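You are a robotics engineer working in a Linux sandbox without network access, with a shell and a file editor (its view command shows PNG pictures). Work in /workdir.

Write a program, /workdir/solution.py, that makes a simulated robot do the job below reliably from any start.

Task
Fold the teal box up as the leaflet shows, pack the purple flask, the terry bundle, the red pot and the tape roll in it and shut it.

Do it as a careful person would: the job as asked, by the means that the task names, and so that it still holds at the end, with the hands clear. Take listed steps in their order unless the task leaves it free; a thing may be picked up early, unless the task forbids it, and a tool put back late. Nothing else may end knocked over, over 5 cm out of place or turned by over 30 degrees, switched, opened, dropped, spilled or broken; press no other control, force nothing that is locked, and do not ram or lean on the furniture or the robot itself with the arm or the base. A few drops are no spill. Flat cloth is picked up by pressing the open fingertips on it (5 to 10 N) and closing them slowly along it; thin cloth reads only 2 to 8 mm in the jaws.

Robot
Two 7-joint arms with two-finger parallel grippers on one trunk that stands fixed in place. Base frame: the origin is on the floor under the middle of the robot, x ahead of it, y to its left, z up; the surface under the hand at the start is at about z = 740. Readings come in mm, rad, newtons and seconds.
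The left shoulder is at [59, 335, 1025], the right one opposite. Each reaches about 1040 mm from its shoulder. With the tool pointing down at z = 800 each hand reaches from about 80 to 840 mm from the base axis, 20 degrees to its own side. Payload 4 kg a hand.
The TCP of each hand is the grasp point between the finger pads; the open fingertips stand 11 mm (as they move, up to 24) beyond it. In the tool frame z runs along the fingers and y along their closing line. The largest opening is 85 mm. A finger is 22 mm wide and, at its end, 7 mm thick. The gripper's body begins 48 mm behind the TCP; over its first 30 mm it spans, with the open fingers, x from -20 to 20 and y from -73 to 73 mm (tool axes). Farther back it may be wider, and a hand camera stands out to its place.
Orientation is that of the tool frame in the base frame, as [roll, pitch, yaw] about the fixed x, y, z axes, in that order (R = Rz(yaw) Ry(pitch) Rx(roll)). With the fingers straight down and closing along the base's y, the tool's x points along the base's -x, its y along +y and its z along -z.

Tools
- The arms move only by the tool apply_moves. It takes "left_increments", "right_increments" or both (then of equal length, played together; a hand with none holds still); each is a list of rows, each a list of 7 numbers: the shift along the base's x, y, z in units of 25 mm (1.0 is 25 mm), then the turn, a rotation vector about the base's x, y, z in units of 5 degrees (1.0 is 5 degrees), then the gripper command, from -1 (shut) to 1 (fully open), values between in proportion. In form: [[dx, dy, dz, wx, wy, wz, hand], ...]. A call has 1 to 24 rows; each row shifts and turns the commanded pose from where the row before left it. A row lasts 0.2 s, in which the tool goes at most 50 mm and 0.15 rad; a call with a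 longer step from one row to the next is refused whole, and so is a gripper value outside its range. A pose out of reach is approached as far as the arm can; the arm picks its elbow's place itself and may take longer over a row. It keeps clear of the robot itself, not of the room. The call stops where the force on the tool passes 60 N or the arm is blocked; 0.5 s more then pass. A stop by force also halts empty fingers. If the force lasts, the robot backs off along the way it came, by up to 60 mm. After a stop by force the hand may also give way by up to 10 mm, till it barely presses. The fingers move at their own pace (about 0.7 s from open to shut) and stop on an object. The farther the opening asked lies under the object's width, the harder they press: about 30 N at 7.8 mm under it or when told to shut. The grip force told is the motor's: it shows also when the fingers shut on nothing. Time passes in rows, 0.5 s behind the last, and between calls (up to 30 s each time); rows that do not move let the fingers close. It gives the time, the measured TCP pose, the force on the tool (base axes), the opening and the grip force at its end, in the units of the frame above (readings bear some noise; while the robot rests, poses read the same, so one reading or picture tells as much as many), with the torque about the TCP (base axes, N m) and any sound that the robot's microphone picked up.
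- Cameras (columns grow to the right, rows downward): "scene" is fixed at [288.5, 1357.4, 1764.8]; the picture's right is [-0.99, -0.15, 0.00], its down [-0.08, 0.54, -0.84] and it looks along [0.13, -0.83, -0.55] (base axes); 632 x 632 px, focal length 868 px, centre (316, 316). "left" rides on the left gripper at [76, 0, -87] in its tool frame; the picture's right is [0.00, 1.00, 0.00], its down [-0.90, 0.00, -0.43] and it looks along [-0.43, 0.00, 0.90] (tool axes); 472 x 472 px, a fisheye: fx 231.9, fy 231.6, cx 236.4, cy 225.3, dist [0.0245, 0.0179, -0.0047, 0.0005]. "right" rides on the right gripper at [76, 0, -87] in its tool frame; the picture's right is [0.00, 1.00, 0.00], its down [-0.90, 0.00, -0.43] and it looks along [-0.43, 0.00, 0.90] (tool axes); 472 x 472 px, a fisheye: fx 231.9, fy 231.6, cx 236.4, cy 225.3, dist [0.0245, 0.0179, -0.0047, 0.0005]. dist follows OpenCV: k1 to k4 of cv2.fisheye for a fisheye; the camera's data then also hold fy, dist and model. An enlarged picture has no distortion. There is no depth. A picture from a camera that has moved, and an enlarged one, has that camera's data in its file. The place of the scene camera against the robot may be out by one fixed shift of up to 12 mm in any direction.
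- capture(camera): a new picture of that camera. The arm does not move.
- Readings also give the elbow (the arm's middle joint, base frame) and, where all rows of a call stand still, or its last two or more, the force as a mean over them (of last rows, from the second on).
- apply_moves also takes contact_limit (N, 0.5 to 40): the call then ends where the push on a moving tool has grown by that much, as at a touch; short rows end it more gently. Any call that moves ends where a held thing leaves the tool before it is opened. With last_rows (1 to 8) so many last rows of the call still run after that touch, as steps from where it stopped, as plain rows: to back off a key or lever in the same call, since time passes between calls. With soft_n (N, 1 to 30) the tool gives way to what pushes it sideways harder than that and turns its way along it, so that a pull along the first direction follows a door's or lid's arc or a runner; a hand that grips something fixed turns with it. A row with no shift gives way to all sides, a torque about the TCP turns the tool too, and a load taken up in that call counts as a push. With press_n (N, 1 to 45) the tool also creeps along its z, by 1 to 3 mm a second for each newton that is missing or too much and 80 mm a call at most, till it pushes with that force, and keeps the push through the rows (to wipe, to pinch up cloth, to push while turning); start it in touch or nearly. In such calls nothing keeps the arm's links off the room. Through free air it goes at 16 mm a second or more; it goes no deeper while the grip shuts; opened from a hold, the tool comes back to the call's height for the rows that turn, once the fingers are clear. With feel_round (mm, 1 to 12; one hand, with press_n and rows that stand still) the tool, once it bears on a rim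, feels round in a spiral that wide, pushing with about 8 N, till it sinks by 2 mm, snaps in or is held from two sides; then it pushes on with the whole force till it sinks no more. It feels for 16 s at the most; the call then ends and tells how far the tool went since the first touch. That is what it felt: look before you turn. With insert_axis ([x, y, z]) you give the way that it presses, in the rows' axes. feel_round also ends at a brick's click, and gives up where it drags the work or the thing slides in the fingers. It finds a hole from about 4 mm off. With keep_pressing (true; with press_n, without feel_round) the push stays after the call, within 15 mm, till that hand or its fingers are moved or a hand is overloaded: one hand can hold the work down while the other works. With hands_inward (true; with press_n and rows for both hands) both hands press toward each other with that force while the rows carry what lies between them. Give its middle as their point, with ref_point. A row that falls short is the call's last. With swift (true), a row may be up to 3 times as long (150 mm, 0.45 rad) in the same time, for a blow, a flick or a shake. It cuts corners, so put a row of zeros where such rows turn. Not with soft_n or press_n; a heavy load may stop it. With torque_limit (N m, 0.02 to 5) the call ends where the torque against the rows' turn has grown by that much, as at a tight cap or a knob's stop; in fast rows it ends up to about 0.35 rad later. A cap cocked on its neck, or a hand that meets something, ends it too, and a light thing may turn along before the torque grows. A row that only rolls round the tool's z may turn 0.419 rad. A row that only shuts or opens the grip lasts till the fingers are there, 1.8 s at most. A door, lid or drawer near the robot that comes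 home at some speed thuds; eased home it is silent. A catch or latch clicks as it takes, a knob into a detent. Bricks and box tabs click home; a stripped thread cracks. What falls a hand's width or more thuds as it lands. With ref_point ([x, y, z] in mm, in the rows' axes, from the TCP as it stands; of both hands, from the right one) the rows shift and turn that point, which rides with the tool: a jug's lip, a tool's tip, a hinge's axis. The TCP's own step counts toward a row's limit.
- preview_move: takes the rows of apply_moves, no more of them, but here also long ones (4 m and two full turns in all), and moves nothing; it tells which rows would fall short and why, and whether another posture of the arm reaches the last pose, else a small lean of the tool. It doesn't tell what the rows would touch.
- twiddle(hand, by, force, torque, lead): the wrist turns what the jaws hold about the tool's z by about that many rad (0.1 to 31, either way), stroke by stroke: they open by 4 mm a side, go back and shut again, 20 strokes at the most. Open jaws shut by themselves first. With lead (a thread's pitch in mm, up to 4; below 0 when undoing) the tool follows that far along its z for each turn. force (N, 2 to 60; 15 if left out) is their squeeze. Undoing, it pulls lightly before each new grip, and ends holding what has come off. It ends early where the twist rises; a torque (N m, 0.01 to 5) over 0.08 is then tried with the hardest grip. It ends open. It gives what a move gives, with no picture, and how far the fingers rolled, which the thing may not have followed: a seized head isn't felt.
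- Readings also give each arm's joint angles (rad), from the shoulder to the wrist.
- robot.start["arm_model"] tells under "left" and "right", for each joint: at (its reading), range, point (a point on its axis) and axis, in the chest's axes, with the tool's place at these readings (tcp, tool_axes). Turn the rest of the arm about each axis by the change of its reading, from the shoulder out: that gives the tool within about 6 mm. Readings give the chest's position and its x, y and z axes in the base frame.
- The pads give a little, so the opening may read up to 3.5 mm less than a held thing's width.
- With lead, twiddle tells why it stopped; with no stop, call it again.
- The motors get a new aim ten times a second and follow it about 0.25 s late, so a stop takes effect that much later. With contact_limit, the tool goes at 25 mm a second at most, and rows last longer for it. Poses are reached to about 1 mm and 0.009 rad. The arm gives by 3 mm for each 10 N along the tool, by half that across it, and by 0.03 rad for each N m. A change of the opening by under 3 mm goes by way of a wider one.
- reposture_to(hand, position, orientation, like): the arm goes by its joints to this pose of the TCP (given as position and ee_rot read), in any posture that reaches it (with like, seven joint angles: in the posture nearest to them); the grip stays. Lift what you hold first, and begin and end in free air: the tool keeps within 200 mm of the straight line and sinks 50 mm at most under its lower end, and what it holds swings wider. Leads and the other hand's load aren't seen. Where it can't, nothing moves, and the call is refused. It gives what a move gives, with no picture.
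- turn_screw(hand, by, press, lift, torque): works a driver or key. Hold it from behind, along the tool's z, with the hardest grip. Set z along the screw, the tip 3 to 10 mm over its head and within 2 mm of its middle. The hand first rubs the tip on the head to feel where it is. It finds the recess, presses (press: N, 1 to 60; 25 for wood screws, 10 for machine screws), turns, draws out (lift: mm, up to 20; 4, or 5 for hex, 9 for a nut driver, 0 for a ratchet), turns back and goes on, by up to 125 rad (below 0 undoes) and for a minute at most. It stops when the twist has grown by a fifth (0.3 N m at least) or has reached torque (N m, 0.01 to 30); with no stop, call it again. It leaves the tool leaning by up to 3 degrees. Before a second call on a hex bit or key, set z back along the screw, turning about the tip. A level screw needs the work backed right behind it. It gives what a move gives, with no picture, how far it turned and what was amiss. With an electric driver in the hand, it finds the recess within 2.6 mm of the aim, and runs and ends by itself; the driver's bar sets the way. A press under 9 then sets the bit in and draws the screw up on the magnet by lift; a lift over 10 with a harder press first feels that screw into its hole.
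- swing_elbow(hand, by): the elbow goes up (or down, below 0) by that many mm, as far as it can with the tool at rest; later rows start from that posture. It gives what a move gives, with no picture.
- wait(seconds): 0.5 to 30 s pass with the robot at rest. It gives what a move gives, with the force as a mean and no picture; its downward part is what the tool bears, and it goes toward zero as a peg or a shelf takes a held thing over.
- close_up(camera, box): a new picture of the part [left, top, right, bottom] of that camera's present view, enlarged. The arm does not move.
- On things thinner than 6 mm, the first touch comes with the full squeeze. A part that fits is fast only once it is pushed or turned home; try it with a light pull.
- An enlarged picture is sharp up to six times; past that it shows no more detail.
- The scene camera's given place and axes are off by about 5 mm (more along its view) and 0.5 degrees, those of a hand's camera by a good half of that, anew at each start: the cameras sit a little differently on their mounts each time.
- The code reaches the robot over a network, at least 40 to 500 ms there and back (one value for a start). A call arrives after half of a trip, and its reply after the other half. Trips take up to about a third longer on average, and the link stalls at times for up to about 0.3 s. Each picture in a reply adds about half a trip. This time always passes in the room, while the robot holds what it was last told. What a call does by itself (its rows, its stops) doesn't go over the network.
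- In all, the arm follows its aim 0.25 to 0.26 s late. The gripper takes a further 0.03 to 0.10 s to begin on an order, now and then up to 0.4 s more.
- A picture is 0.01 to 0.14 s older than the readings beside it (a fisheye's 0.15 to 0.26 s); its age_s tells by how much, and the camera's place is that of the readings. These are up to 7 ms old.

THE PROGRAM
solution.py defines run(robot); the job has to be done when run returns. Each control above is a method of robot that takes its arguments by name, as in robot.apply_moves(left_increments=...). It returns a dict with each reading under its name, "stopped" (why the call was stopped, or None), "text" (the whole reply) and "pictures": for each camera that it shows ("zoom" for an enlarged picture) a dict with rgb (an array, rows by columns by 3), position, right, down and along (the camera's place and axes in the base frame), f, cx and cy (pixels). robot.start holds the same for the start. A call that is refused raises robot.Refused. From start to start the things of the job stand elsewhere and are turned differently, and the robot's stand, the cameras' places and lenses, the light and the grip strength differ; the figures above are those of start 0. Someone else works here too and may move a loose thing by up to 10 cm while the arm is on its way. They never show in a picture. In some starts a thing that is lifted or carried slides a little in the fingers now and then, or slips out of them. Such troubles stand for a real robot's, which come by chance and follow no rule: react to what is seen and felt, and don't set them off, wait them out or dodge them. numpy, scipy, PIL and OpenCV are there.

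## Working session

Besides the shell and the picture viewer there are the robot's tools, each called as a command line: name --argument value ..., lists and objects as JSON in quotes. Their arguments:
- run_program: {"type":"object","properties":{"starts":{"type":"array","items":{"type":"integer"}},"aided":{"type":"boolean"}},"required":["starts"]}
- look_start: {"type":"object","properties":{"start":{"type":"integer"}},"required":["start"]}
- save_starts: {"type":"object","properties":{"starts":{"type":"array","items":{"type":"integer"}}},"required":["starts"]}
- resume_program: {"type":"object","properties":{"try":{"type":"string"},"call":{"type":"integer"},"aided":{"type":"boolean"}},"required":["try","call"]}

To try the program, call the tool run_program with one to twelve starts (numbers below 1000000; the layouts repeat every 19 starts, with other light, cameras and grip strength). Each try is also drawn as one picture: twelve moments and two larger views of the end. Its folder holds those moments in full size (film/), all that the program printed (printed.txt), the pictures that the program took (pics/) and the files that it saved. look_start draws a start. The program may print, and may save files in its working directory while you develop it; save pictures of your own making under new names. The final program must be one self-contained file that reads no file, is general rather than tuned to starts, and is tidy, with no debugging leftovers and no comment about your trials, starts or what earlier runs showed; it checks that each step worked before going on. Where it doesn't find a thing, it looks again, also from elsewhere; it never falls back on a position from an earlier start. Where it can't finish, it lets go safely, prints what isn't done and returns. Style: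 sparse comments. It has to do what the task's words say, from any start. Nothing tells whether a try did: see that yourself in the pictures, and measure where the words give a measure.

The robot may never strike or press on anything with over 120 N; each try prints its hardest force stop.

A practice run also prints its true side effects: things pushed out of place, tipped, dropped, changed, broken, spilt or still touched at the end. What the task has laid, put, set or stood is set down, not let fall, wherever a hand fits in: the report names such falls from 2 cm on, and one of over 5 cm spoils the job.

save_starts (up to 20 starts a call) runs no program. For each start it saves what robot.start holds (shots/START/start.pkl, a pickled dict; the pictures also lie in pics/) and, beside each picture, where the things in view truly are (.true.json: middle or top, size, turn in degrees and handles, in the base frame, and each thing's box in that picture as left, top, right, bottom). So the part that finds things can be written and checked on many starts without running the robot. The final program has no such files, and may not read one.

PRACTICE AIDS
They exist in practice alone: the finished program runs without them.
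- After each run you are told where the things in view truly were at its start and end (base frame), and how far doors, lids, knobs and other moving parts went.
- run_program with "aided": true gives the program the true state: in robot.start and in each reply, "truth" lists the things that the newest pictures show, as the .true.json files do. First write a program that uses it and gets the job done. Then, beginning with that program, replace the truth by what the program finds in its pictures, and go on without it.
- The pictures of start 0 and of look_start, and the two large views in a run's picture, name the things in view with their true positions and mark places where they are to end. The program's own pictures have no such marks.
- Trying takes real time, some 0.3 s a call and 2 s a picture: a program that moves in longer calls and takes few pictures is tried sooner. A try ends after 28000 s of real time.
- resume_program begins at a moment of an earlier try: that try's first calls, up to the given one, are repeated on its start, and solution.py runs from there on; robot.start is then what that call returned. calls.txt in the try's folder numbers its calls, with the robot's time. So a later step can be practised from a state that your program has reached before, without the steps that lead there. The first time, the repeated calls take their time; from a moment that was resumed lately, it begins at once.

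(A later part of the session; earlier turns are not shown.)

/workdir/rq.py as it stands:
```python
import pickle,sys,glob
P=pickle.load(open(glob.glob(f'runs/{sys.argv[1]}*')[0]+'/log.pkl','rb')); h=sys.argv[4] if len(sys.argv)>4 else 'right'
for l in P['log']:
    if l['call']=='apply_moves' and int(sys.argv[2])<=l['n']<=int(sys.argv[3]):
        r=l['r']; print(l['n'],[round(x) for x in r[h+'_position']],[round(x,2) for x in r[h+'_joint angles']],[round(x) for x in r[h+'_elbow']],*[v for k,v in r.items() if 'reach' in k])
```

run_program --starts '[21,26,29,28,11,12,18]' --aided true

```text
start 21: the program ran to its end; ended at 821 s after 348 calls; force stops 0; side effects: none; picture: runs/050_start21/film.png
truly, at the start (base frame, mm): teal box middle [505.0, -83.0, 741.0], turned -179.0 degrees; purple flask middle [478.0, 158.0, 753.0], turned -169.0 degrees; teal box inside top [505.0, -85.0, 743.0], turned -179.0 degrees; terry bundle middle [628.0, 272.0, 754.0], turned 25.0 degrees; red pot middle [348.0, 116.0, 752.0], turned -64.0 degrees; tape roll middle [466.0, 253.0, 749.0], turned 114.0 degrees; teal box right side middle [395.0, -86.0, 741.0], turned to 0.0 degrees (shut 90.0, open 0.0); teal box right back ear middle [398.0, -200.0, 741.0], turned to 0.0 degrees (shut 90.0, open 0.0); teal box back wall middle [508.0, -198.0, 741.0], turned to -0.0 degrees (shut 90.0, open 0.0); teal box right front ear middle [392.0, 29.0, 741.0], turned to -0.0 degrees (shut 90.0, open 0.0); teal box front wall middle [502.0, 32.0, 741.0], turned to -0.0 degrees (shut 90.0, open 0.0); teal box left side middle [614.0, -80.0, 741.0], turned to 0.0 degrees (shut 90.0, open 0.0); teal box right lid wing middle [411.0, -313.0, 741.0], turned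 to 0.0 degrees (shut 90.0, open 0.0); teal box left back ear middle [617.0, -194.0, 741.0], turned to 0.0 degrees (shut 90.0, open 0.0); teal box inner wall middle [500.0, 89.0, 741.0], turned to -0.0 degrees (shut 90.0, open 0.0); teal box lid middle [510.0, -307.0, 741.0], turned to 0.0 degrees (shut 90.0, open 0.0)
truly, at the end (base frame, mm): teal box middle [430.0, -71.0, 741.0], turned 176.0 degrees; teal box wall top middle [436.0, 14.0, 793.0], turned to 79.1 degrees (shut 90.0, open 0.0); teal box inner wall middle [436.0, 11.0, 769.0], turned to 99.9 degrees (shut 90.0, open 0.0); teal box front wall middle [436.0, 18.0, 767.0], turned to 89.5 degrees (shut 90.0, open 0.0); teal box lid flap middle [435.0, 6.0, 769.0], turned to 87.4 degrees (shut 90.0, open 0.0); teal box lid middle [430.0, -78.0, 791.0], turned to 92.5 degrees (shut 90.0, open 0.0); teal box right lid wing middle [350.0, -69.0, 771.0], turned to 87.9 degrees (shut 90.0, open 0.0); teal box right side middle [346.0, -66.0, 767.0], turned to 89.4 degrees (shut 90.0, open 0.0); teal box left lid wing middle [510.0, -80.0, 771.0], turned to 87.9 degrees (shut 90.0, open 0.0); teal box left side middle [514.0, -77.0, 767.0], turned to 89.4 degrees (shut 90.0, open 0.0); teal box back wall middle [424.0, -161.0, 767.0], turned to 88.5 degrees (shut 90.0, open 0.0)
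truly, parts that move: teal box right side turns from 90 (shut) to 0 (open) degrees: 0 at the start, 0 to 145.4 on the way, 89.4 at the end; teal box right back ear turns from 90 (shut) to 0 (open) degrees: 0 at the start, -25.6 to 168.4 on the way, 90 at the end; teal box back wall turns from 90 (shut) to 0 (open) degrees: -0 at the start, -0.7 to 90.5 on the way, 88.5 at the end; teal box right front ear turns from 90 (shut) to 0 (open) degrees: -0 at the start, -25.6 to 166.8 on the way, 89.6 at the end; teal box front wall turns from 90 (shut) to 0 (open) degrees: -0 at the start, -0 to 90.8 on the way, 89.5 at the end; teal box left side turns from 90 (shut) to 0 (open) degrees: 0 at the start, 0 to 141.2 on the way, 89.4 at the end; teal box right lid wing turns from 90 (shut) to 0 (open) degrees: 0 at the start, 0 to 143.3 on the way, 87.9 at the end; teal box left back ear turns from 90 (shut) to 0 (open) degrees: 0 at the start, -13.7 to 166.6 on the way, 89.5 at the end
look round @0   @10 [504.4 -82.4 1.4] edge 298.0 leaf [721 -119] -18.5 211 things 4 [1.8 -0.1 -3.1 0.1 0.0 0.2] [0.8 -0.5 1.3 0.0 0.1 -0.2]
near side @10   drag [-40 -45 -1] got [-36 -44 -1] at [469 -127 0]
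   @44 est s-=87 e--=-12 e-+=-12 s-=87
far side @44   @69 est s+=83 s+=84
back ears @69   @83 e--=90 s-=84
   @93 e+-=90
front ears @93   @110 e-+=91
   @120 e++=92
front wall @120   @129 est front=2
   hold 34 grip 10 [1 10 4] [-0 0 -0] [0 0 -0]
   @139 est front=3 front=2
   hold 34 grip 12 [-0 11 6] [2 4 1] [2 4 1]
   @149 est front=14 front=10 top=6
   heard click, click call 170
   @179 est front=90 front=90 inner=99 e++=90 top=80
raise the back wall @179   @186 est back=0 s+=89 s-=90
   @198 est back=33
near wing @198   @201 est back=33
   @212 est w-=85 flap=-9
far wing @212   drag [-43 49 -5] got [-41 48 -5] at [429 -77 -4]
   @231 est back=30
   @242 est w+=82
flap @242   @245 est back=29
   @256 est flap=122 flap=58
pack the purple flask @256   in purpl[-32 25 16] astray 3
pack the terry bundle @276   in purpl[-32 25 16] terry[32 -37 17] astray 2
pack the red pot @293   in purpl[-32 24 16] terry[34 -37 17] red p[-24 -58 15] astray 1
pack the tape roll @309   in purpl[-34 24 16] terry[33 -37 17] red p[-24 -58 15] tape [26 40 12] astray 0
shut the lid @325   @330 est back=29 est lid=-2 w+=85
   @348 est back=88 est lid=91 w+=88 lid=92 flap=87 w-=88
end 348 820.4

start 26: the program ran to its end; ended at 592 s after 259 calls; force stops 0; side effects: none; picture: runs/050_start26/film.png
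truly, at the start (base frame, mm): teal box middle [472.0, -229.0, 741.0], turned 160.0 degrees; purple flask middle [502.0, 189.0, 753.0], turned 49.0 degrees; teal box inside top [472.0, -230.0, 743.0], turned 160.0 degrees; terry bundle middle [319.0, 86.0, 754.0], turned -27.0 degrees; red pot middle [411.0, 35.0, 752.0], turned 147.0 degrees; tape roll middle [407.0, 216.0, 749.0], turned -80.0 degrees; teal box right front ear middle [409.0, -83.0, 741.0], turned to -0.0 degrees (shut 90.0, open 0.0); teal box front wall middle [512.0, -121.0, 741.0], turned to -0.0 degrees (shut 90.0, open 0.0); teal box wall top middle [521.0, -94.0, 741.0], turned to -0.0 degrees (shut 90.0, open 0.0); teal box right side middle [369.0, -191.0, 741.0], turned to 0.0 degrees (shut 90.0, open 0.0); teal box inner wall middle [531.0, -67.0, 741.0], turned to 0.0 degrees (shut 90.0, open 0.0); teal box left front ear middle [615.0, -158.0, 741.0], turned to -0.0 degrees (shut 90.0, open 0.0); teal box left side middle [575.0, -266.0, 741.0], turned to 0.0 degrees (shut 90.0, open 0.0); teal box right back ear middle [330.0, -298.0, 741.0], turned to 0.0 degrees (shut 90.0, open 0.0); teal box back wall middle [433.0, -336.0, 741.0], turned to -0.0 degrees (shut 90.0, open 0.0); teal box left back ear middle [536.0, -373.0, 741.0], turned to 0.0 degrees (shut 90.0, open 0.0)
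truly, at the end (base frame, mm): teal box middle [395.0, -145.0, 741.0], turned 172.0 degrees; purple flask middle [502.0, 189.0, 753.0], turned 49.0 degrees; teal box inside top [395.0, -146.0, 743.0], turned 172.0 degrees; terry bundle middle [319.0, 86.0, 754.0], turned -27.0 degrees; red pot middle [411.0, 35.0, 752.0], turned 147.0 degrees; tape roll middle [407.0, 216.0, 749.0], turned -80.0 degrees; teal box wall top middle [407.0, -59.0, 793.0], turned to 79.3 degrees (shut 90.0, open 0.0); teal box inner wall middle [407.0, -63.0, 769.0], turned to 99.8 degrees (shut 90.0, open 0.0); teal box front wall middle [408.0, -56.0, 767.0], turned to 89.5 degrees (shut 90.0, open 0.0); teal box right front ear middle [352.0, -52.0, 768.0], turned to 89.6 degrees (shut 90.0, open 0.0); teal box left side middle [479.0, -157.0, 767.0], turned to 88.7 degrees (shut 90.0, open 0.0); teal box right side middle [311.0, -133.0, 767.0], turned to 88.7 degrees (shut 90.0, open 0.0); teal box lid flap middle [354.0, -433.0, 871.0], turned to 0.0 degrees (shut 90.0, open 0.0); teal box left lid wing middle [464.0, -362.0, 816.0], turned to 0.1 degrees (shut 90.0, open 0.0); teal box lid middle [366.0, -345.0, 814.0], turned to 0.2 degrees (shut 90.0, open 0.0); teal box left back ear middle [438.0, -237.0, 768.0], turned to 90.0 degrees (shut 90.0, open 0.0)
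truly, parts that move: teal box right front ear turns from 90 (shut) to 0 (open) degrees: -0 at the start, -24 to 162.6 on the way, 89.6 at the end; teal box front wall turns from 90 (shut) to 0 (open) degrees: -0 at the start, -0 to 90.5 on the way, 89.5 at the end; teal box wall top turns from 90 (shut) to 0 (open) degrees: -0 at the start, -0.9 to 97.9 on the way, 79.3 at the end; teal box right side turns from 90 (shut) to 0 (open) degrees: 0 at the start, 0 to 144.8 on the way, 88.7 at the end; teal box inner wall turns from 90 (shut) to 0 (open) degrees: 0 at the start, -1 to 109.6 on the way, 99.8 at the end; teal box left front ear turns from 90 (shut) to 0 (open) degrees: -0 at the start, -18.5 to 166 on the way, 89.6 at the end; teal box left side turns from 90 (shut) to 0 (open) degrees: 0 at the start, 0 to 142.8 on the way, 88.7 at the end; teal box right back ear turns from 90 (shut) to 0 (open) degrees: 0 at the start, -24 to 167.3 on the way, 89.1 at the end
look round @0   @10 [472.7 -227.9 -20.1] edge 199.0 leaf [652 -276] -5.5 214 things 4 [4.0 -0.7 1.5 -0.1 -0.3 -0.1] [-1.2 -0.7 -4.5 -0.1 -0.1 -0.1]
near side @10   @35 est s-=86 e--=-11 e-+=-11 s-=86
far side @35   drag [-22 -18 16] got [-11 -17 13] at [463 -244 -7]
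   @69 est s+=85 e+-=-7 e++=-7 s+=85
back ears @69   @83 e--=90
   @93 e+-=90 s+=83
front ears @93   @110 e-+=87
   @120 e++=88
front wall @120   @129 est front=2
   hold 34 grip 10 [-1 9 1] [-0 1 -1] [-0 1 0]
   @139 est front=2
   hold 35 grip 12 [-4 12 10] [0 4 2] [-0 4 2]
   @149 est front=12 front=6 top=11
   heard click, click call 170
   @179 est front=90 front=90 inner=99 e-+=90 top=80
raise the back wall @179   @190 s+=89 s-=89
   drag [-72 101 -1] got [-72 100 -1] at [392 -144 -8]
   @196 est back=0
   @208 est back=33
near wing @208   @211 est back=33
  TROUBLE right hand out of reach, approached as far as the arm can @ 215 fold_in_air [1157, 1412, 822]
   @229 est back=32 ERR[1.6 -0.5 -0.0] tilt0
  TROUBLE right hand out of reach, approached as far as the arm can @ 233 fold_in_air [1157, 1412, 822]
   @247 est back=32 ERR[1.7 -0.1 -0.2] tilt0
  TROUBLE right hand out of reach, approached as far as the arm can @ 251 fold_in_air [1157, 1412, 822]
end 259 592.3

start 29: the program ran to its end; ended at 773 s after 362 calls; force stops 0; side effects: none; picture: runs/050_start29/film.png
truly, at the start (base frame, mm): teal box middle [485.0, 11.0, 741.0], turned 159.0 degrees; purple flask middle [352.0, 357.0, 753.0], turned -148.0 degrees; teal box inside top [484.0, 10.0, 743.0], turned 159.0 degrees; terry bundle middle [356.0, 232.0, 754.0], turned 54.0 degrees; red pot middle [442.0, 289.0, 752.0], turned 76.0 degrees; tape roll middle [593.0, 379.0, 749.0], turned 27.0 degrees; teal box right side middle [383.0, 51.0, 741.0], turned to 0.0 degrees (shut 90.0, open 0.0); teal box right back ear middle [342.0, -56.0, 741.0], turned to 0.0 degrees (shut 90.0, open 0.0); teal box back wall middle [444.0, -96.0, 741.0], turned to -0.0 degrees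 (shut 90.0, open 0.0); teal box right front ear middle [424.0, 158.0, 741.0], turned to -0.0 degrees (shut 90.0, open 0.0); teal box right lid wing middle [311.0, -166.0, 741.0], turned to 0.0 degrees (shut 90.0, open 0.0); teal box front wall middle [526.0, 119.0, 741.0], turned to -0.0 degrees (shut 90.0, open 0.0); teal box lid middle [405.0, -198.0, 741.0], turned to 0.0 degrees (shut 90.0, open 0.0); teal box wall top middle [536.0, 146.0, 741.0], turned to -0.0 degrees (shut 90.0, open 0.0); teal box left side middle [587.0, -28.0, 741.0], turned to 0.0 degrees (shut 90.0, open 0.0); teal box left back ear middle [547.0, -134.0, 741.0], turned to 0.0 degrees (shut 90.0, open 0.0)
truly, at the end (base frame, mm): teal box wall top middle [381.0, -40.0, 793.0], turned to 80.1 degrees (shut 90.0, open 0.0); teal box inner wall middle [380.0, -44.0, 769.0], turned to 99.0 degrees (shut 90.0, open 0.0); teal box front wall middle [381.0, -37.0, 767.0], turned to 89.5 degrees (shut 90.0, open 0.0); teal box lid flap middle [380.0, -47.0, 768.0], turned to 87.9 degrees (shut 90.0, open 0.0); teal box lid middle [375.0, -131.0, 791.0], turned to 92.2 degrees (shut 90.0, open 0.0); teal box right lid wing middle [295.0, -124.0, 771.0], turned to 87.9 degrees (shut 90.0, open 0.0); teal box right side middle [292.0, -121.0, 767.0], turned to 89.4 degrees (shut 90.0, open 0.0); teal box left lid wing middle [456.0, -133.0, 771.0], turned to 87.9 degrees (shut 90.0, open 0.0); teal box left side middle [460.0, -131.0, 767.0], turned to 89.4 degrees (shut 90.0, open 0.0); teal box back wall middle [371.0, -215.0, 767.0], turned to 89.1 degrees (shut 90.0, open 0.0)
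truly, parts that move: teal box right side turns from 90 (shut) to 0 (open) degrees: 0 at the start, 0 to 143.8 on the way, 89.4 at the end; teal box right back ear turns from 90 (shut) to 0 (open) degrees: 0 at the start, -21.2 to 166.9 on the way, 89.5 at the end; teal box back wall turns from 90 (shut) to 0 (open) degrees: -0 at the start, -0.3 to 90.5 on the way, 89.1 at the end; teal box right front ear turns from 90 (shut) to 0 (open) degrees: -0 at the start, -21.2 to 163.1 on the way, 89.6 at the end; teal box right lid wing turns from 90 (shut) to 0 (open) degrees: 0 at the start, 0 to 142.2 on the way, 87.9 at the end; teal box front wall turns from 90 (shut) to 0 (open) degrees: -0 at the start, -0 to 90.7 on the way, 89.5 at the end; teal box lid turns from 90 (shut) to 0 (open) degrees: 0 at the start, -3.3 to 92.2 on the way, 92.2 at the end; teal box wall top turns from 90 (shut) to 0 (open) degrees: -0 at the start, -0.9 to 97.3 on the way, 80.1 at the end
look round @0   @9 [485.1 12.0 -21.0] edge 250.0 leaf [683 -93] -7.0 212 things 4 [2.3 -1.0 -1.3 -0.2 -0.3 -0.0] [-0.0 -0.1 -3.5 -0.0 -0.1 0.3]
near side @9   @34 est s-=86 e--=-9 e-+=-9 s-=86
far side @34   @59 est s+=85 e+-=-10 e++=-10 s+=86
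back ears @59   @73 e--=89 s-=83
   @83 e+-=87 s+=83
front ears @83   @100 e-+=86
   LEFT 106
   @111 e++=89
front wall @111   drag [2 -54 17] got [-3 -54 15] at [484 -42 -6]
   @129 est front=2
   hold 37 grip 10 [-1 10 2] [0 1 1] [0 0 -0]
   @139 est front=2
   hold 37 grip 12 [-0 12 2] [-0 -0 0] [1 -1 -0]
   @149 est front=4 top=3
   hold 38 grip 8 [-0 11 5] [0 1 0] [-1 1 -0]
   @159 est front=17 front=13 top=6
   LEFT 171
   LEFT 172
   heard click, click call 182
   @191 est front=90 front=90 inner=97 e-+=90 top=82
raise the back wall @191   @198 est back=0 s+=89 s-=89
   @210 est back=32
near wing @210   drag [-106 -89 2] got [-106 -91 2] at [373 -129 -4]
   @229 est back=31 inner=99
   @240 est w-=83 flap=-6
far wing @240   @243 est back=28
   @254 est w+=81 flap=-9
flap @254   @257 est back=28
   @268 est flap=107 flap=59
pack the purple flask @268   @288 ERR[0.3 -1.7 0.0] tilt0
   in purpl[-32 28 16] astray 3
pack the terry bundle @288   in purpl[-32 27 16] terry[35 -41 17] astray 2
pack the red pot @305   in purpl[-32 27 16] terry[35 -41 17] red p[-24 -56 15] astray 1
pack the tape roll @322   in purpl[-35 27 16] terry[35 -41 17] red p[-24 -56 15] tape [28 39 12] astray 0
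shut the lid @339   @344 est back=27 est lid=-1 w+=84
   @362 est back=88 est lid=91 w+=88 lid=92 flap=88 w-=88 top=80
end 362 772.9

start 28: the program ran to its end; ended at 817 s after 350 calls; force stops 0; side effects: none; picture: runs/050_start28/film.png
truly, at the start (base frame, mm): teal box middle [606.0, -106.0, 741.0], turned 144.0 degrees; purple flask middle [569.0, 243.0, 753.0], turned 97.0 degrees; teal box inside top [605.0, -108.0, 743.0], turned 144.0 degrees; terry bundle middle [420.0, 151.0, 754.0], turned 73.0 degrees; red pot middle [545.0, 142.0, 752.0], turned 88.0 degrees; tape roll middle [720.0, 208.0, 749.0], turned 140.0 degrees; teal box back wall middle [538.0, -199.0, 741.0], turned to -0.0 degrees (shut 90.0, open 0.0); teal box right back ear middle [450.0, -134.0, 741.0], turned to 0.0 degrees (shut 90.0, open 0.0); teal box lid middle [474.0, -287.0, 741.0], turned to 0.0 degrees (shut 90.0, open 0.0); teal box right lid wing middle [391.0, -231.0, 741.0], turned to 0.0 degrees (shut 90.0, open 0.0); teal box left back ear middle [627.0, -263.0, 741.0], turned to 0.0 degrees (shut 90.0, open 0.0); teal box right side middle [517.0, -41.0, 741.0], turned to 0.0 degrees (shut 90.0, open 0.0); teal box left lid wing middle [552.0, -349.0, 741.0], turned to 0.0 degrees (shut 90.0, open 0.0); teal box left side middle [694.0, -171.0, 741.0], turned to 0.0 degrees (shut 90.0, open 0.0); teal box lid flap middle [412.0, -372.0, 741.0], turned to 0.0 degrees (shut 90.0, open 0.0); teal box right front ear middle [586.0, 51.0, 741.0], turned to -0.0 degrees (shut 90.0, open 0.0)
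truly, at the end (base frame, mm): teal box wall top middle [484.0, 9.0, 793.0], turned to 83.9 degrees (shut 90.0, open 0.0); teal box front wall middle [484.0, 12.0, 767.0], turned to 89.5 degrees (shut 90.0, open 0.0); teal box inner wall middle [483.0, 5.0, 768.0], turned to 95.2 degrees (shut 90.0, open 0.0); teal box lid flap middle [483.0, 1.0, 768.0], turned to 89.1 degrees (shut 90.0, open 0.0); teal box lid middle [472.0, -82.0, 791.0], turned to 91.2 degrees (shut 90.0, open 0.0); teal box right lid wing middle [393.0, -69.0, 771.0], turned to 87.9 degrees (shut 90.0, open 0.0); teal box right side middle [389.0, -66.0, 767.0], turned to 89.3 degrees (shut 90.0, open 0.0); teal box left lid wing middle [552.0, -89.0, 771.0], turned to 87.9 degrees (shut 90.0, open 0.0); teal box left side middle [557.0, -87.0, 767.0], turned to 89.3 degrees (shut 90.0, open 0.0); teal box back wall middle [462.0, -165.0, 767.0], turned to 90.1 degrees (shut 90.0, open 0.0)
truly, parts that move: teal box back wall turns from 90 (shut) to 0 (open) degrees: -0 at the start, -0.2 to 90.5 on the way, 90.1 at the end; teal box right back ear turns from 90 (shut) to 0 (open) degrees: 0 at the start, -25 to 166.5 on the way, 89.7 at the end; teal box lid turns from 90 (shut) to 0 (open) degrees: 0 at the start, -3 to 91.2 on the way, 91.2 at the end; teal box right lid wing turns from 90 (shut) to 0 (open) degrees: 0 at the start, -0.3 to 144.1 on the way, 87.9 at the end; teal box left back ear turns from 90 (shut) to 0 (open) degrees: 0 at the start, -20.8 to 163.4 on the way, 89.7 at the end; teal box right side turns from 90 (shut) to 0 (open) degrees: 0 at the start, -0.1 to 145.2 on the way, 89.3 at the end; teal box left lid wing turns from 90 (shut) to 0 (open) degrees: 0 at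 the start, -0.1 to 143.5 on the way, 87.9 at the end; teal box left side turns from 90 (shut) to 0 (open) degrees: 0 at the start, 0 to 143.6 on the way, 89.3 at the end
look round @0   @9 [606.1 -106.7 -36.3] edge 349.0 leaf [832 -33] -4.0 212 things 4 [1.5 3.4 0.2 0.1 0.1 0.0] [3.6 -0.9 1.2 -0.2 -0.0 0.0]
near side @9   drag [-148 -37 36] got [-156 -27 35] at [450 -134 -1]
   @44 est s-=87 e--=-11 e-+=-11 s-=86
far side @44   @69 est s+=85 e+-=-9 e++=-9 s+=86
back ears @69   @83 e--=90 s-=84
   @93 e+-=87 s+=83
front ears @93   @110 e-+=90
   @120 e++=89
front wall @120   @129 est front=1
   hold 34 grip 10 [0 10 5] [2 5 2] [1 5 2]
   @139 est front=13 front=9 top=7
   heard click, click call 161
   @170 est front=90 front=89 inner=91 top=88
raise the back wall @170   @177 est back=0 s+=89 s-=89
   @189 est back=30
near wing @189   @192 est back=30
   @203 est w-=85 flap=-9
far wing @203   @216 w-=86 top=86 ERR[0.5 -1.6 0.2] tilt0
   drag [20 62 -7] got [20 61 -6] at [470 -77 -8]
   @222 est back=28 back=30 inner=94
   @233 est w+=83 flap=-11
flap @233   @236 est back=27
   @247 est flap=60 back=27 flap=58
pack the purple flask @247   in purpl[-32 26 16] astray 3
pack the terry bundle @266   in purpl[-32 25 16] terry[35 -40 17] astray 2
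pack the red pot @282   in purpl[-32 25 16] terry[34 -40 17] red p[-27 -57 15] astray 1
pack the tape roll @298  TROUBLE the tape roll is not between the fingers @ 305 pack [1279, 1237]
   in purpl[-35 25 16] terry[34 -40 17] red p[-27 -56 15] tape [26 40 12] astray 0
shut the lid @327   @332 est back=26 est lid=1 w+=86
   @350 est back=90 est lid=90 back=90 w+=88 lid=91 flap=89 w-=88 top=84
end 350 815.8

start 11: the program ran to its end; ended at 783 s after 357 calls; force stops 0; side effects: none; picture: runs/050_start11/film.png
truly, at the start (base frame, mm): teal box middle [541.0, -89.0, 741.0], turned 161.0 degrees; purple flask middle [488.0, 136.0, 753.0], turned 100.0 degrees; teal box inside top [540.0, -90.0, 743.0], turned 161.0 degrees; terry bundle middle [354.0, 205.0, 754.0], turned -90.0 degrees; red pot middle [579.0, 208.0, 752.0], turned -47.0 degrees; tape roll middle [672.0, 198.0, 749.0], turned -126.0 degrees; teal box back wall middle [504.0, -197.0, 741.0], turned to -0.0 degrees (shut 90.0, open 0.0); teal box left back ear middle [608.0, -232.0, 741.0], turned to 0.0 degrees (shut 90.0, open 0.0); teal box right back ear middle [401.0, -162.0, 741.0], turned to 0.0 degrees (shut 90.0, open 0.0); teal box lid middle [469.0, -301.0, 741.0], turned to 0.0 degrees (shut 90.0, open 0.0); teal box left side middle [645.0, -124.0, 741.0], turned to 0.0 degrees (shut 90.0, open 0.0); teal box right side middle [437.0, -53.0, 741.0], turned to 0.0 degrees (shut 90.0, open 0.0); teal box left lid wing middle [562.0, -336.0, 741.0], turned to 0.0 degrees (shut 90.0, open 0.0); teal box right lid wing middle [374.0, -272.0, 741.0], turned to 0.0 degrees (shut 90.0, open 0.0); teal box front wall middle [578.0, 20.0, 741.0], turned to -0.0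 degrees (shut 90.0, open 0.0); teal box left front ear middle [682.0, -15.0, 741.0], turned to -0.0 degrees (shut 90.0, open 0.0)
truly, at the end (base frame, mm): teal box wall top middle [426.0, -56.0, 793.0], turned to 80.7 degrees (shut 90.0, open 0.0); teal box inner wall middle [425.0, -60.0, 768.0], turned to 98.4 degrees (shut 90.0, open 0.0); teal box front wall middle [426.0, -53.0, 767.0], turned to 89.5 degrees (shut 90.0, open 0.0); teal box lid flap middle [425.0, -64.0, 768.0], turned to 88.1 degrees (shut 90.0, open 0.0); teal box lid middle [414.0, -147.0, 791.0], turned to 91.9 degrees (shut 90.0, open 0.0); teal box right lid wing middle [335.0, -134.0, 771.0], turned to 87.9 degrees (shut 90.0, open 0.0); teal box right side middle [331.0, -130.0, 767.0], turned to 89.3 degrees (shut 90.0, open 0.0); teal box left lid wing middle [494.0, -154.0, 771.0], turned to 87.9 degrees (shut 90.0, open 0.0); teal box left side middle [498.0, -152.0, 767.0], turned to 89.3 degrees (shut 90.0, open 0.0); teal box back wall middle [403.0, -230.0, 767.0], turned to 89.1 degrees (shut 90.0, open 0.0)
truly, parts that move: teal box back wall turns from 90 (shut) to 0 (open) degrees: -0 at the start, -0.6 to 90.5 on the way, 89.1 at the end; teal box left back ear turns from 90 (shut) to 0 (open) degrees: 0 at the start, -20.4 to 164.9 on the way, 89.9 at the end; teal box right back ear turns from 90 (shut) to 0 (open) degrees: 0 at the start, -18.8 to 166.3 on the way, 89.9 at the end; teal box lid turns from 90 (shut) to 0 (open) degrees: 0 at the start, -3.1 to 91.9 on the way, 91.9 at the end; teal box left side turns from 90 (shut) to 0 (open) degrees: 0 at the start, 0 to 143.5 on the way, 89.3 at the end; teal box right side turns from 90 (shut) to 0 (open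) degrees: 0 at the start, 0 to 142.9 on the way, 89.3 at the end; teal box left lid wing turns from 90 (shut) to 0 (open) degrees: 0 at the start, 0 to 144.1 on the way, 87.9 at the end; teal box right lid wing turns from 90 (shut) to 0 (open) degrees: 0 at the start, 0 to 145.2 on the way, 87.9 at the end
look round @0   @9 [540.8 -88.4 -18.9] edge 298.0 leaf [798 -72] -3.0 210 things 4 [-1.6 0.9 4.4 -0.2 -0.2 0.1] [1.1 -2.2 1.5 -0.2 0.1 0.2]
near side @9   drag [-125 -73 27] got [-116 -61 24] at [425 -149 5]
   drag [-9 -29 3] got [-6 -28 3] at [418 -178 7]
   @53 est s-=85 e--=-7 e-+=-7 s-=85
far side @53   @61 ERR[-0.8 1.4 -0.2] tilt0
   @78 est s+=85 e+-=-8 e++=-8 s+=85
back ears @78   @92 e--=89 s-=83
   @102 e+-=88 s+=83
front ears @102   @119 e-+=88
   @122 ERR[-1.3 1.4 -0.3] tilt0
   @129 e++=86 ERR[-0.0 1.6 -0.2] tilt0
front wall @129   @138 est front=2
   hold 42 grip 10 [0 11 4] [-1 5 2] [-2 4 2]
   @148 est front=13 front=11 ERR[0.3 1.7 0.1] tilt0
   heard click, click call 169
   @178 est front=90 front=90 inner=97 e++=90 top=82
raise the back wall @178   drag [-2 30 -15] got [-1 31 -15] at [416 -143 -8]
   @195 est back=0 s+=89 s-=89
   @207 est back=33
near wing @207   @210 est back=33
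  TROUBLE right hand out of reach, approached as far as the arm can @ 214 fold_in_air [1157, 1412, 822]
   @228 est back=31 inner=99
   @239 est w-=85 flap=-9
far wing @239   @242 est back=28
   @253 est w+=83
flap @253   @256 est back=27
   @267 est flap=125 flap=58
pack the purple flask @267   in purpl[-36 24 16] astray 3
pack the terry bundle @286   in purpl[-36 24 16] terry[33 -39 17] astray 2
pack the red pot @302   in purpl[-36 24 16] terry[35 -39 17] red p[-22 -57 15] astray 1
pack the tape roll @318   in purpl[-38 24 16] terry[35 -39 17] red p[-23 -58 15] tape [24 43 12] astray 0
shut the lid @334   @339 est back=26 est lid=-1 w+=86
   @357 est back=89 est lid=91 w+=88 lid=92 flap=88 w-=88
end 357 782.2

start 12: the program ran to its end; ended at 766 s after 359 calls; force stops 0; side effects: none; picture: runs/050_start12/film.png
truly, at the start (base frame, mm): teal box middle [461.0, -161.0, 741.0], turned -161.0 degrees; purple flask middle [389.0, 127.0, 753.0], turned 168.0 degrees; teal box inside top [461.0, -162.0, 743.0], turned -161.0 degrees; terry bundle middle [435.0, 247.0, 754.0], turned -177.0 degrees; red pot middle [671.0, 134.0, 752.0], turned -79.0 degrees; tape roll middle [685.0, 50.0, 749.0], turned 111.0 degrees; teal box left side middle [564.0, -125.0, 741.0], turned to 0.0 degrees (shut 90.0, open 0.0); teal box back wall middle [499.0, -269.0, 741.0], turned to -0.0 degrees (shut 90.0, open 0.0); teal box left back ear middle [602.0, -233.0, 741.0], turned to 0.0 degrees (shut 90.0, open 0.0); teal box front wall middle [423.0, -52.0, 741.0], turned to -0.0 degrees (shut 90.0, open 0.0); teal box left front ear middle [526.0, -16.0, 741.0], turned to -0.0 degrees (shut 90.0, open 0.0); teal box right side middle [357.0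, -197.0, 741.0], turned to 0.0 degrees (shut 90.0, open 0.0); teal box wall top middle [413.0, -25.0, 741.0], turned to -0.0 degrees (shut 90.0, open 0.0); teal box right back ear middle [395.0, -305.0, 741.0], turned to 0.0 degrees (shut 90.0, open 0.0); teal box inner wall middle [404.0, 2.0, 741.0], turned to -0.0 degrees (shut 90.0, open 0.0); teal box lid middle [535.0, -373.0, 741.0], turned to 0.0 degrees (shut 90.0, open 0.0)
truly, at the end (base frame, mm): teal box wall top middle [434.0, -59.0, 793.0], turned to 79.5 degrees (shut 90.0, open 0.0); teal box inner wall middle [433.0, -63.0, 769.0], turned to 99.6 degrees (shut 90.0, open 0.0); teal box front wall middle [434.0, -56.0, 767.0], turned to 89.5 degrees (shut 90.0, open 0.0); teal box lid flap middle [433.0, -66.0, 768.0], turned to 89.2 degrees (shut 90.0, open 0.0); teal box lid middle [421.0, -149.0, 791.0], turned to 91.1 degrees (shut 90.0, open 0.0); teal box right lid wing middle [342.0, -135.0, 771.0], turned to 87.9 degrees (shut 90.0, open 0.0); teal box right side middle [338.0, -133.0, 767.0], turned to 89.5 degrees (shut 90.0, open 0.0); teal box left lid wing middle [501.0, -157.0, 771.0], turned to 87.9 degrees (shut 90.0, open 0.0); teal box left side middle [505.0, -156.0, 767.0], turned to 89.3 degrees (shut 90.0, open 0.0); teal box back wall middle [410.0, -232.0, 767.0], turned to 90.2 degrees (shut 90.0, open 0.0)
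truly, parts that move: teal box left side turns from 90 (shut) to 0 (open) degrees: 0 at the start, 0 to 144 on the way, 89.3 at the end; teal box back wall turns from 90 (shut) to 0 (open) degrees: -0 at the start, -0.6 to 90.5 on the way, 90.2 at the end; teal box left back ear turns from 90 (shut) to 0 (open) degrees: 0 at the start, -21.7 to 165.8 on the way, 89.8 at the end; teal box front wall turns from 90 (shut) to 0 (open) degrees: -0 at the start, -0 to 90.6 on the way, 89.5 at the end; teal box left front ear turns from 90 (shut) to 0 (open) degrees: -0 at the start, -21.7 to 163.3 on the way, 89.6 at the end; teal box right side turns from 90 (shut) to 0 (open) degrees: 0 at the start, 0 to 143.7 on the way, 89.5 at the end; teal box wall top turns from 90 (shut) to 0 (open) degrees: -0 at the start, -0.8 to 98 on the way, 79.5 at the end; teal box right back ear turns from 90 (shut) to 0 (open) degrees: 0 at the start, -20.9 to 167.1 on the way, 89.8 at the end
look round @0   @10 [460.8 -160.9 19.3] edge 298.0 leaf [763 -132] 4.0 211 things 3 [-1.0 -0.9 0.4 0.2 -0.2 0.1] [2.0 -0.7 3.5 0.1 -0.2 -0.1]
near side @10   drag [9 -0 -3] got [5 -2 -2] at [466 -163 17]
   @44 est s-=85 e--=-9 e-+=-9 s-=86
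far side @44   @69 est s+=85 e+-=-9 e++=-9 s+=86
back ears @69   @83 e--=90 s-=83
   @93 e+-=87 s+=83
front ears @93   @110 e-+=87
   @120 e++=86
front wall @120   @129 est front=2
   hold 31 grip 10 [-3 9 2] [-0 -0 1] [-2 0 0]
   @139 est front=2
   hold 30 grip 12 [-0 14 7] [1 4 1] [1 3 1]
   @149 est front=13 front=8 top=10
   heard click, click call 169
   @178 est front=90 front=90 inner=99 e++=90 s+=90 e-+=90 top=80
raise the back wall @178   drag [-46 20 -25] got [-46 19 -25] at [416 -144 -8]
   @195 est back=0 s-=90
   @207 est back=32
near wing @207   @210 est back=32
  TROUBLE right hand out of reach, approached as far as the arm can @ 214 fold_in_air [1157, 1412, 822]
   @228 est back=31
   @239 est w-=84 flap=-8
far wing @239   @242 est back=30
   @253 est w+=83
flap @253   @256 est back=27
   @267 est flap=60 flap=58
pack the purple flask @267   in purpl[-34 28 16] astray 3
pack the terry bundle @287   in purpl[-34 28 16] terry[34 -43 17] astray 2
pack the red pot @304   in purpl[-34 28 16] terry[34 -43 17] red p[-25 -57 15] astray 1
pack the tape roll @320   in purpl[-35 27 16] terry[34 -43 17] red p[-24 -56 15] tape [27 41 12] astray 0
shut the lid @336   @341 est back=26 est lid=-0 w+=84
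   @359 est back=90 est lid=89 w+=88 lid=91 flap=89 w-=88
end 359 765.7

start 18: the program ran to its end; ended at 720 s after 338 calls; force stops 0; side effects: none; picture: runs/050_start18/film.png
truly, at the start (base frame, mm): teal box middle [533.0, -150.0, 741.0], turned -179.0 degrees; purple flask middle [364.0, 53.0, 753.0], turned 164.0 degrees; teal box inside top [533.0, -152.0, 743.0], turned -179.0 degrees; terry bundle middle [497.0, 179.0, 754.0], turned 96.0 degrees; red pot middle [682.0, 116.0, 752.0], turned 55.0 degrees; tape roll middle [600.0, 145.0, 749.0], turned 68.0 degrees; teal box right side middle [424.0, -153.0, 741.0], turned to 0.0 degrees (shut 90.0, open 0.0); teal box back wall middle [536.0, -265.0, 741.0], turned to -0.0 degrees (shut 90.0, open 0.0); teal box front wall middle [530.0, -35.0, 741.0], turned to -0.0 degrees (shut 90.0, open 0.0); teal box left side middle [643.0, -147.0, 741.0], turned to 0.0 degrees (shut 90.0, open 0.0); teal box right back ear middle [427.0, -267.0, 741.0], turned to 0.0 degrees (shut 90.0, open 0.0); teal box wall top middle [530.0, -6.0, 741.0], turned to -0.0 degrees (shut 90.0, open 0.0); teal box right front ear middle [421.0, -38.0, 741.0], turned to -0.0 degrees (shut 90.0, open 0.0); teal box left back ear middle [646.0, -261.0, 741.0], turned to 0.0 degrees (shut 90.0, open 0.0); teal box left front ear middle [640.0, -32.0, 741.0], turned to -0.0 degrees (shut 90.0, open 0.0); teal box inner wall middle [529.0, 22.0, 741.0], turned to -0.0 degrees (shut 90.0, open 0.0)
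truly, at the end (base frame, mm): teal box wall top middle [430.0, -44.0, 793.0], turned to 80.2 degrees (shut 90.0, open 0.0); teal box right front ear middle [376.0, -37.0, 767.0], turned to 89.6 degrees (shut 90.0, open 0.0); teal box inner wall middle [430.0, -47.0, 769.0], turned to 98.9 degrees (shut 90.0, open 0.0); teal box front wall middle [431.0, -40.0, 767.0], turned to 89.5 degrees (shut 90.0, open 0.0); teal box lid flap middle [430.0, -52.0, 767.0], turned to 86.8 degrees (shut 90.0, open 0.0); teal box lid middle [420.0, -135.0, 790.0], turned to 93.1 degrees (shut 90.0, open 0.0); teal box right lid wing middle [340.0, -123.0, 770.0], turned to 87.9 degrees (shut 90.0, open 0.0); teal box right side middle [337.0, -119.0, 767.0], turned to 89.6 degrees (shut 90.0, open 0.0); teal box left lid wing middle [500.0, -142.0, 770.0], turned to 87.9 degrees (shut 90.0, open 0.0); teal box left side middle [504.0, -139.0, 767.0], turned to 89.4 degrees (shut 90.0, open 0.0); teal box back wall middle [410.0, -218.0, 767.0], turned to 88.3 degrees (shut 90.0, open 0.0)
truly, parts that move: teal box right side turns from 90 (shut) to 0 (open) degrees: 0 at the start, 0 to 146.5 on the way, 89.6 at the end; teal box back wall turns from 90 (shut) to 0 (open) degrees: -0 at the start, -0.3 to 90.5 on the way, 88.3 at the end; teal box front wall turns from 90 (shut) to 0 (open) degrees: -0 at the start, -0 to 90 on the way, 89.5 at the end; teal box left side turns from 90 (shut) to 0 (open) degrees: 0 at the start, 0 to 145.6 on the way, 89.4 at the end; teal box right back ear turns from 90 (shut) to 0 (open) degrees: 0 at the start, -27.9 to 167 on the way, 89.5 at the end; teal box wall top turns from 90 (shut) to 0 (open) degrees: -0 at the start, -0.1 to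 97.6 on the way, 80.2 at the end; teal box right front ear turns from 90 (shut) to 0 (open) degrees: -0 at the start, -27.9 to 162.1 on the way, 89.6 at the end; teal box left back ear turns from 90 (shut) to 0 (open) degrees: 0 at the start, -26.2 to 163.4 on the way, 89.5 at the end
look round @0   @10 [533.2 -149.9 1.4] edge 298.0 leaf [700 -174] -2.0 213 things 4 [1.5 -3.0 0.6 -0.1 0.1 -0.1] [1.6 -0.5 1.4 0.2 -0.0 0.0]
near side @10   @35 est s-=88 e--=-13 e-+=-13 s-=87
far side @35   drag [-46 -29 -10] got [-43 -30 -9] at [491 -179 -7]
   @69 est s+=86 e+-=-12 e++=-12 s+=87
back ears @69   @84 e--=88 s-=84
   @94 e+-=86 s+=84
front ears @94   @104 ERR[0.7 1.7 -0.1] tilt0
   @111 e-+=87 s-=85 ERR[-0.1 1.9 -0.2] tilt0
   @114 ERR[-0.2 1.8 -0.1] tilt0
   @121 e++=88 ERR[1.2 1.7 0.1] tilt0
front wall @121   @130 est front=2
   hold 35 grip 10 [-1 11 3] [-0 1 1] [1 1 0]
   @140 est front=5 front=3 ERR[0.8 1.8 -0.0] tilt0
   heard click, click call 160
   @169 est front=90 front=90 inner=99 e-+=90 top=80
raise the back wall @169   @176 est back=0 s+=90 s-=90
   @188 est back=32
near wing @188   @191 est back=32
   @202 est w-=86 flap=-8
far wing @202   @215 ERR[0.5 -1.7 0.2] tilt0
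   drag [-71 52 -1] got [-70 50 -0] at [416 -129 -8]
   @221 est back=30 back=32
   @232 est w+=83
flap @232   @235 est back=29
   @246 est flap=68 back=27 flap=60
pack the purple flask @246   in purpl[-34 23 16] astray 3
pack the terry bundle @266   in purpl[-34 22 16] terry[35 -42 17] astray 2
pack the red pot @283   in purpl[-34 22 16] terry[35 -42 17] red p[-25 -57 15] astray 1
pack the tape roll @299   in purpl[-34 22 16] terry[35 -42 17] red p[-25 -57 15] tape [27 37 12] astray 0
shut the lid @315   @320 est back=26 est lid=0 w+=86
   @338 est back=88 est lid=92 w+=88 lid=93 flap=87 w-=88
end 338 719.7
```

```bash
cd /workdir; for s in 26 11 12; do python3 rq.py 050_start$s 207 216; echo; done; python3 rq.py 050_start11 226 236; echo; python3 rq.py 050_start21 200 208; echo; python3 rq.py 050_start29 228 236
```

```text
209 [299, -473, 1010] [-0.68, 0.08, 0.1, 1.94, -0.22, 1.29, 1.77] [82, -354, 1445]
212 [216, -413, 869] [-2.41, 1.92, -1.8, 2.35, 0.81, 1.31, 2.78] [-244, -588, 888]
213 [242, -383, 847] [-2.34, 1.96, -1.71, 2.44, 0.95, 1.19, 2.69] [-221, -606, 874]
214 [240, -387, 848] [-2.35, 1.96, -1.72, 2.43, 0.94, 1.2, 2.7] [-226, -602, 876]
215 [245, -380, 861] [-2.27, 1.42, -1.53, 2.53, 0.82, 0.76, 2.5] [-217, -642, 1092] row 6 (row 6: joint 4 at its end (1 is at the shoulder); short by 5.0 mm and 0.087 rad)
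216 [246, -379, 861] [-2.26, 1.42, -1.52, 2.53, 0.83, 0.75, 2.49] [-214, -643, 1094]

208 [321, -471, 1011] [-0.81, 0.12, -0.09, 1.89, -0.21, 1.28, 1.71] [88, -369, 1439]
211 [238, -412, 868] [-2.37, 1.74, -1.62, 2.35, 0.76, 1.08, 2.92] [-248, -611, 961]
212 [264, -382, 849] [-2.28, 1.8, -1.57, 2.44, 0.94, 0.97, 2.77] [-216, -637, 932]
213 [263, -384, 850] [-2.28, 1.8, -1.58, 2.43, 0.93, 0.98, 2.78] [-216, -633, 935]
214 [270, -377, 864] [-2.15, 1.38, -1.53, 2.53, 0.87, 0.67, 2.33] [-176, -667, 1113] row 6 (row 6: joint 4 at its end (1 is at the shoulder); short by 3.0 mm and 0.052 rad)
215 [271, -376, 862] [-2.14, 1.37, -1.52, 2.53, 0.88, 0.67, 2.33] [-172, -669, 1115]
216 [270, -377, 953] [-2.2, 1.27, -1.89, 2.44, 0.54, 0.85, 2.31] [-187, -644, 1155]

208 [326, -472, 1011] [-0.83, 0.13, -0.12, 1.87, -0.21, 1.29, 1.7] [92, -374, 1440]
211 [242, -412, 867] [-2.35, 1.74, -1.61, 2.34, 0.76, 1.08, 2.93] [-246, -615, 962]
212 [268, -381, 846] [-2.26, 1.81, -1.56, 2.43, 0.95, 0.97, 2.77] [-211, -641, 929]
213 [266, -384, 848] [-2.27, 1.81, -1.57, 2.43, 0.93, 0.98, 2.78] [-215, -634, 933]
214 [271, -376, 864] [-2.15, 1.38, -1.52, 2.53, 0.88, 0.66, 2.33] [-174, -667, 1114] row 6 (row 6: joint 4 at its end (1 is at the shoulder); short by 3.0 mm and 0.052 rad)
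215 [272, -375, 862] [-2.14, 1.37, -1.52, 2.53, 0.88, 0.65, 2.33] [-172, -670, 1114]
216 [273, -376, 954] [-2.19, 1.27, -1.89, 2.44, 0.54, 0.84, 2.3] [-186, -644, 1156]

226 [322, -470, 1011] [-1.65, 0.29, -1.16, 1.86, 0.03, 1.26, 1.39] [42, -444, 1432]
229 [238, -412, 863] [-2.37, 1.83, -1.64, 2.33, 0.79, 1.15, 2.89] [-241, -605, 924]
230 [262, -381, 842] [-2.3, 1.86, -1.55, 2.42, 0.94, 1.01, 2.79] [-216, -627, 912]
231 [261, -385, 843] [-2.31, 1.86, -1.56, 2.41, 0.93, 1.03, 2.8] [-221, -625, 912]
232 [328, -370, 879] [-1.24, 0.82, -1.04, 1.98, 0.19, 1.09, 1.04] [152, -621, 1313]
233 [338, -377, 872] [-1.12, 0.9, -0.89, 1.83, 0.11, 1.24, 0.84] [195, -624, 1292]
235 [300, -371, 878] [-1.65, 0.84, -1.37, 2.29, 0.4, 0.76, 1.52] [26, -636, 1311]
236 [290, -400, 985] [-1.91, 0.74, -1.68, 2.08, 0.21, 1.16, 1.6] [-45, -590, 1341]

202 [335, -414, 870] [-1.97, 1.67, -1.58, 2.19, 0.76, 0.95, 2.95] [-116, -712, 989]
203 [357, -382, 848] [-1.89, 1.72, -1.53, 2.25, 0.92, 0.84, 2.8] [-80, -724, 968]
204 [356, -384, 850] [-1.89, 1.72, -1.54, 2.25, 0.91, 0.85, 2.81] [-85, -721, 970]
205 [416, -361, 882] [-0.96, 0.91, -0.98, 1.68, 0.23, 1.25, 1.08] [244, -605, 1290]
206 [427, -367, 876] [-0.85, 0.99, -0.85, 1.5, 0.13, 1.43, 0.87] [283, -600, 1258]
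208 [392, -362, 883] [-1.3, 0.86, -1.26, 2.02, 0.4, 0.88, 1.52] [135, -638, 1302]

230 [216, -409, 863] [-2.39, 1.85, -1.67, 2.31, 0.76, 1.26, 2.94] [-244, -596, 915]
231 [239, -377, 841] [-2.33, 1.89, -1.59, 2.4, 0.89, 1.13, 2.85] [-222, -615, 901]
232 [237, -380, 843] [-2.33, 1.88, -1.59, 2.39, 0.88, 1.14, 2.86] [-224, -614, 901]
233 [301, -360, 879] [-1.26, 0.75, -1.04, 2.08, 0.18, 1.03, 1.19] [137, -600, 1336]
234 [310, -366, 872] [-1.11, 0.83, -0.87, 1.93, 0.11, 1.18, 0.96] [186, -609, 1313]
236 [275, -364, 876] [-1.7, 0.8, -1.35, 2.35, 0.35, 0.74, 1.71] [8, -626, 1322]
```

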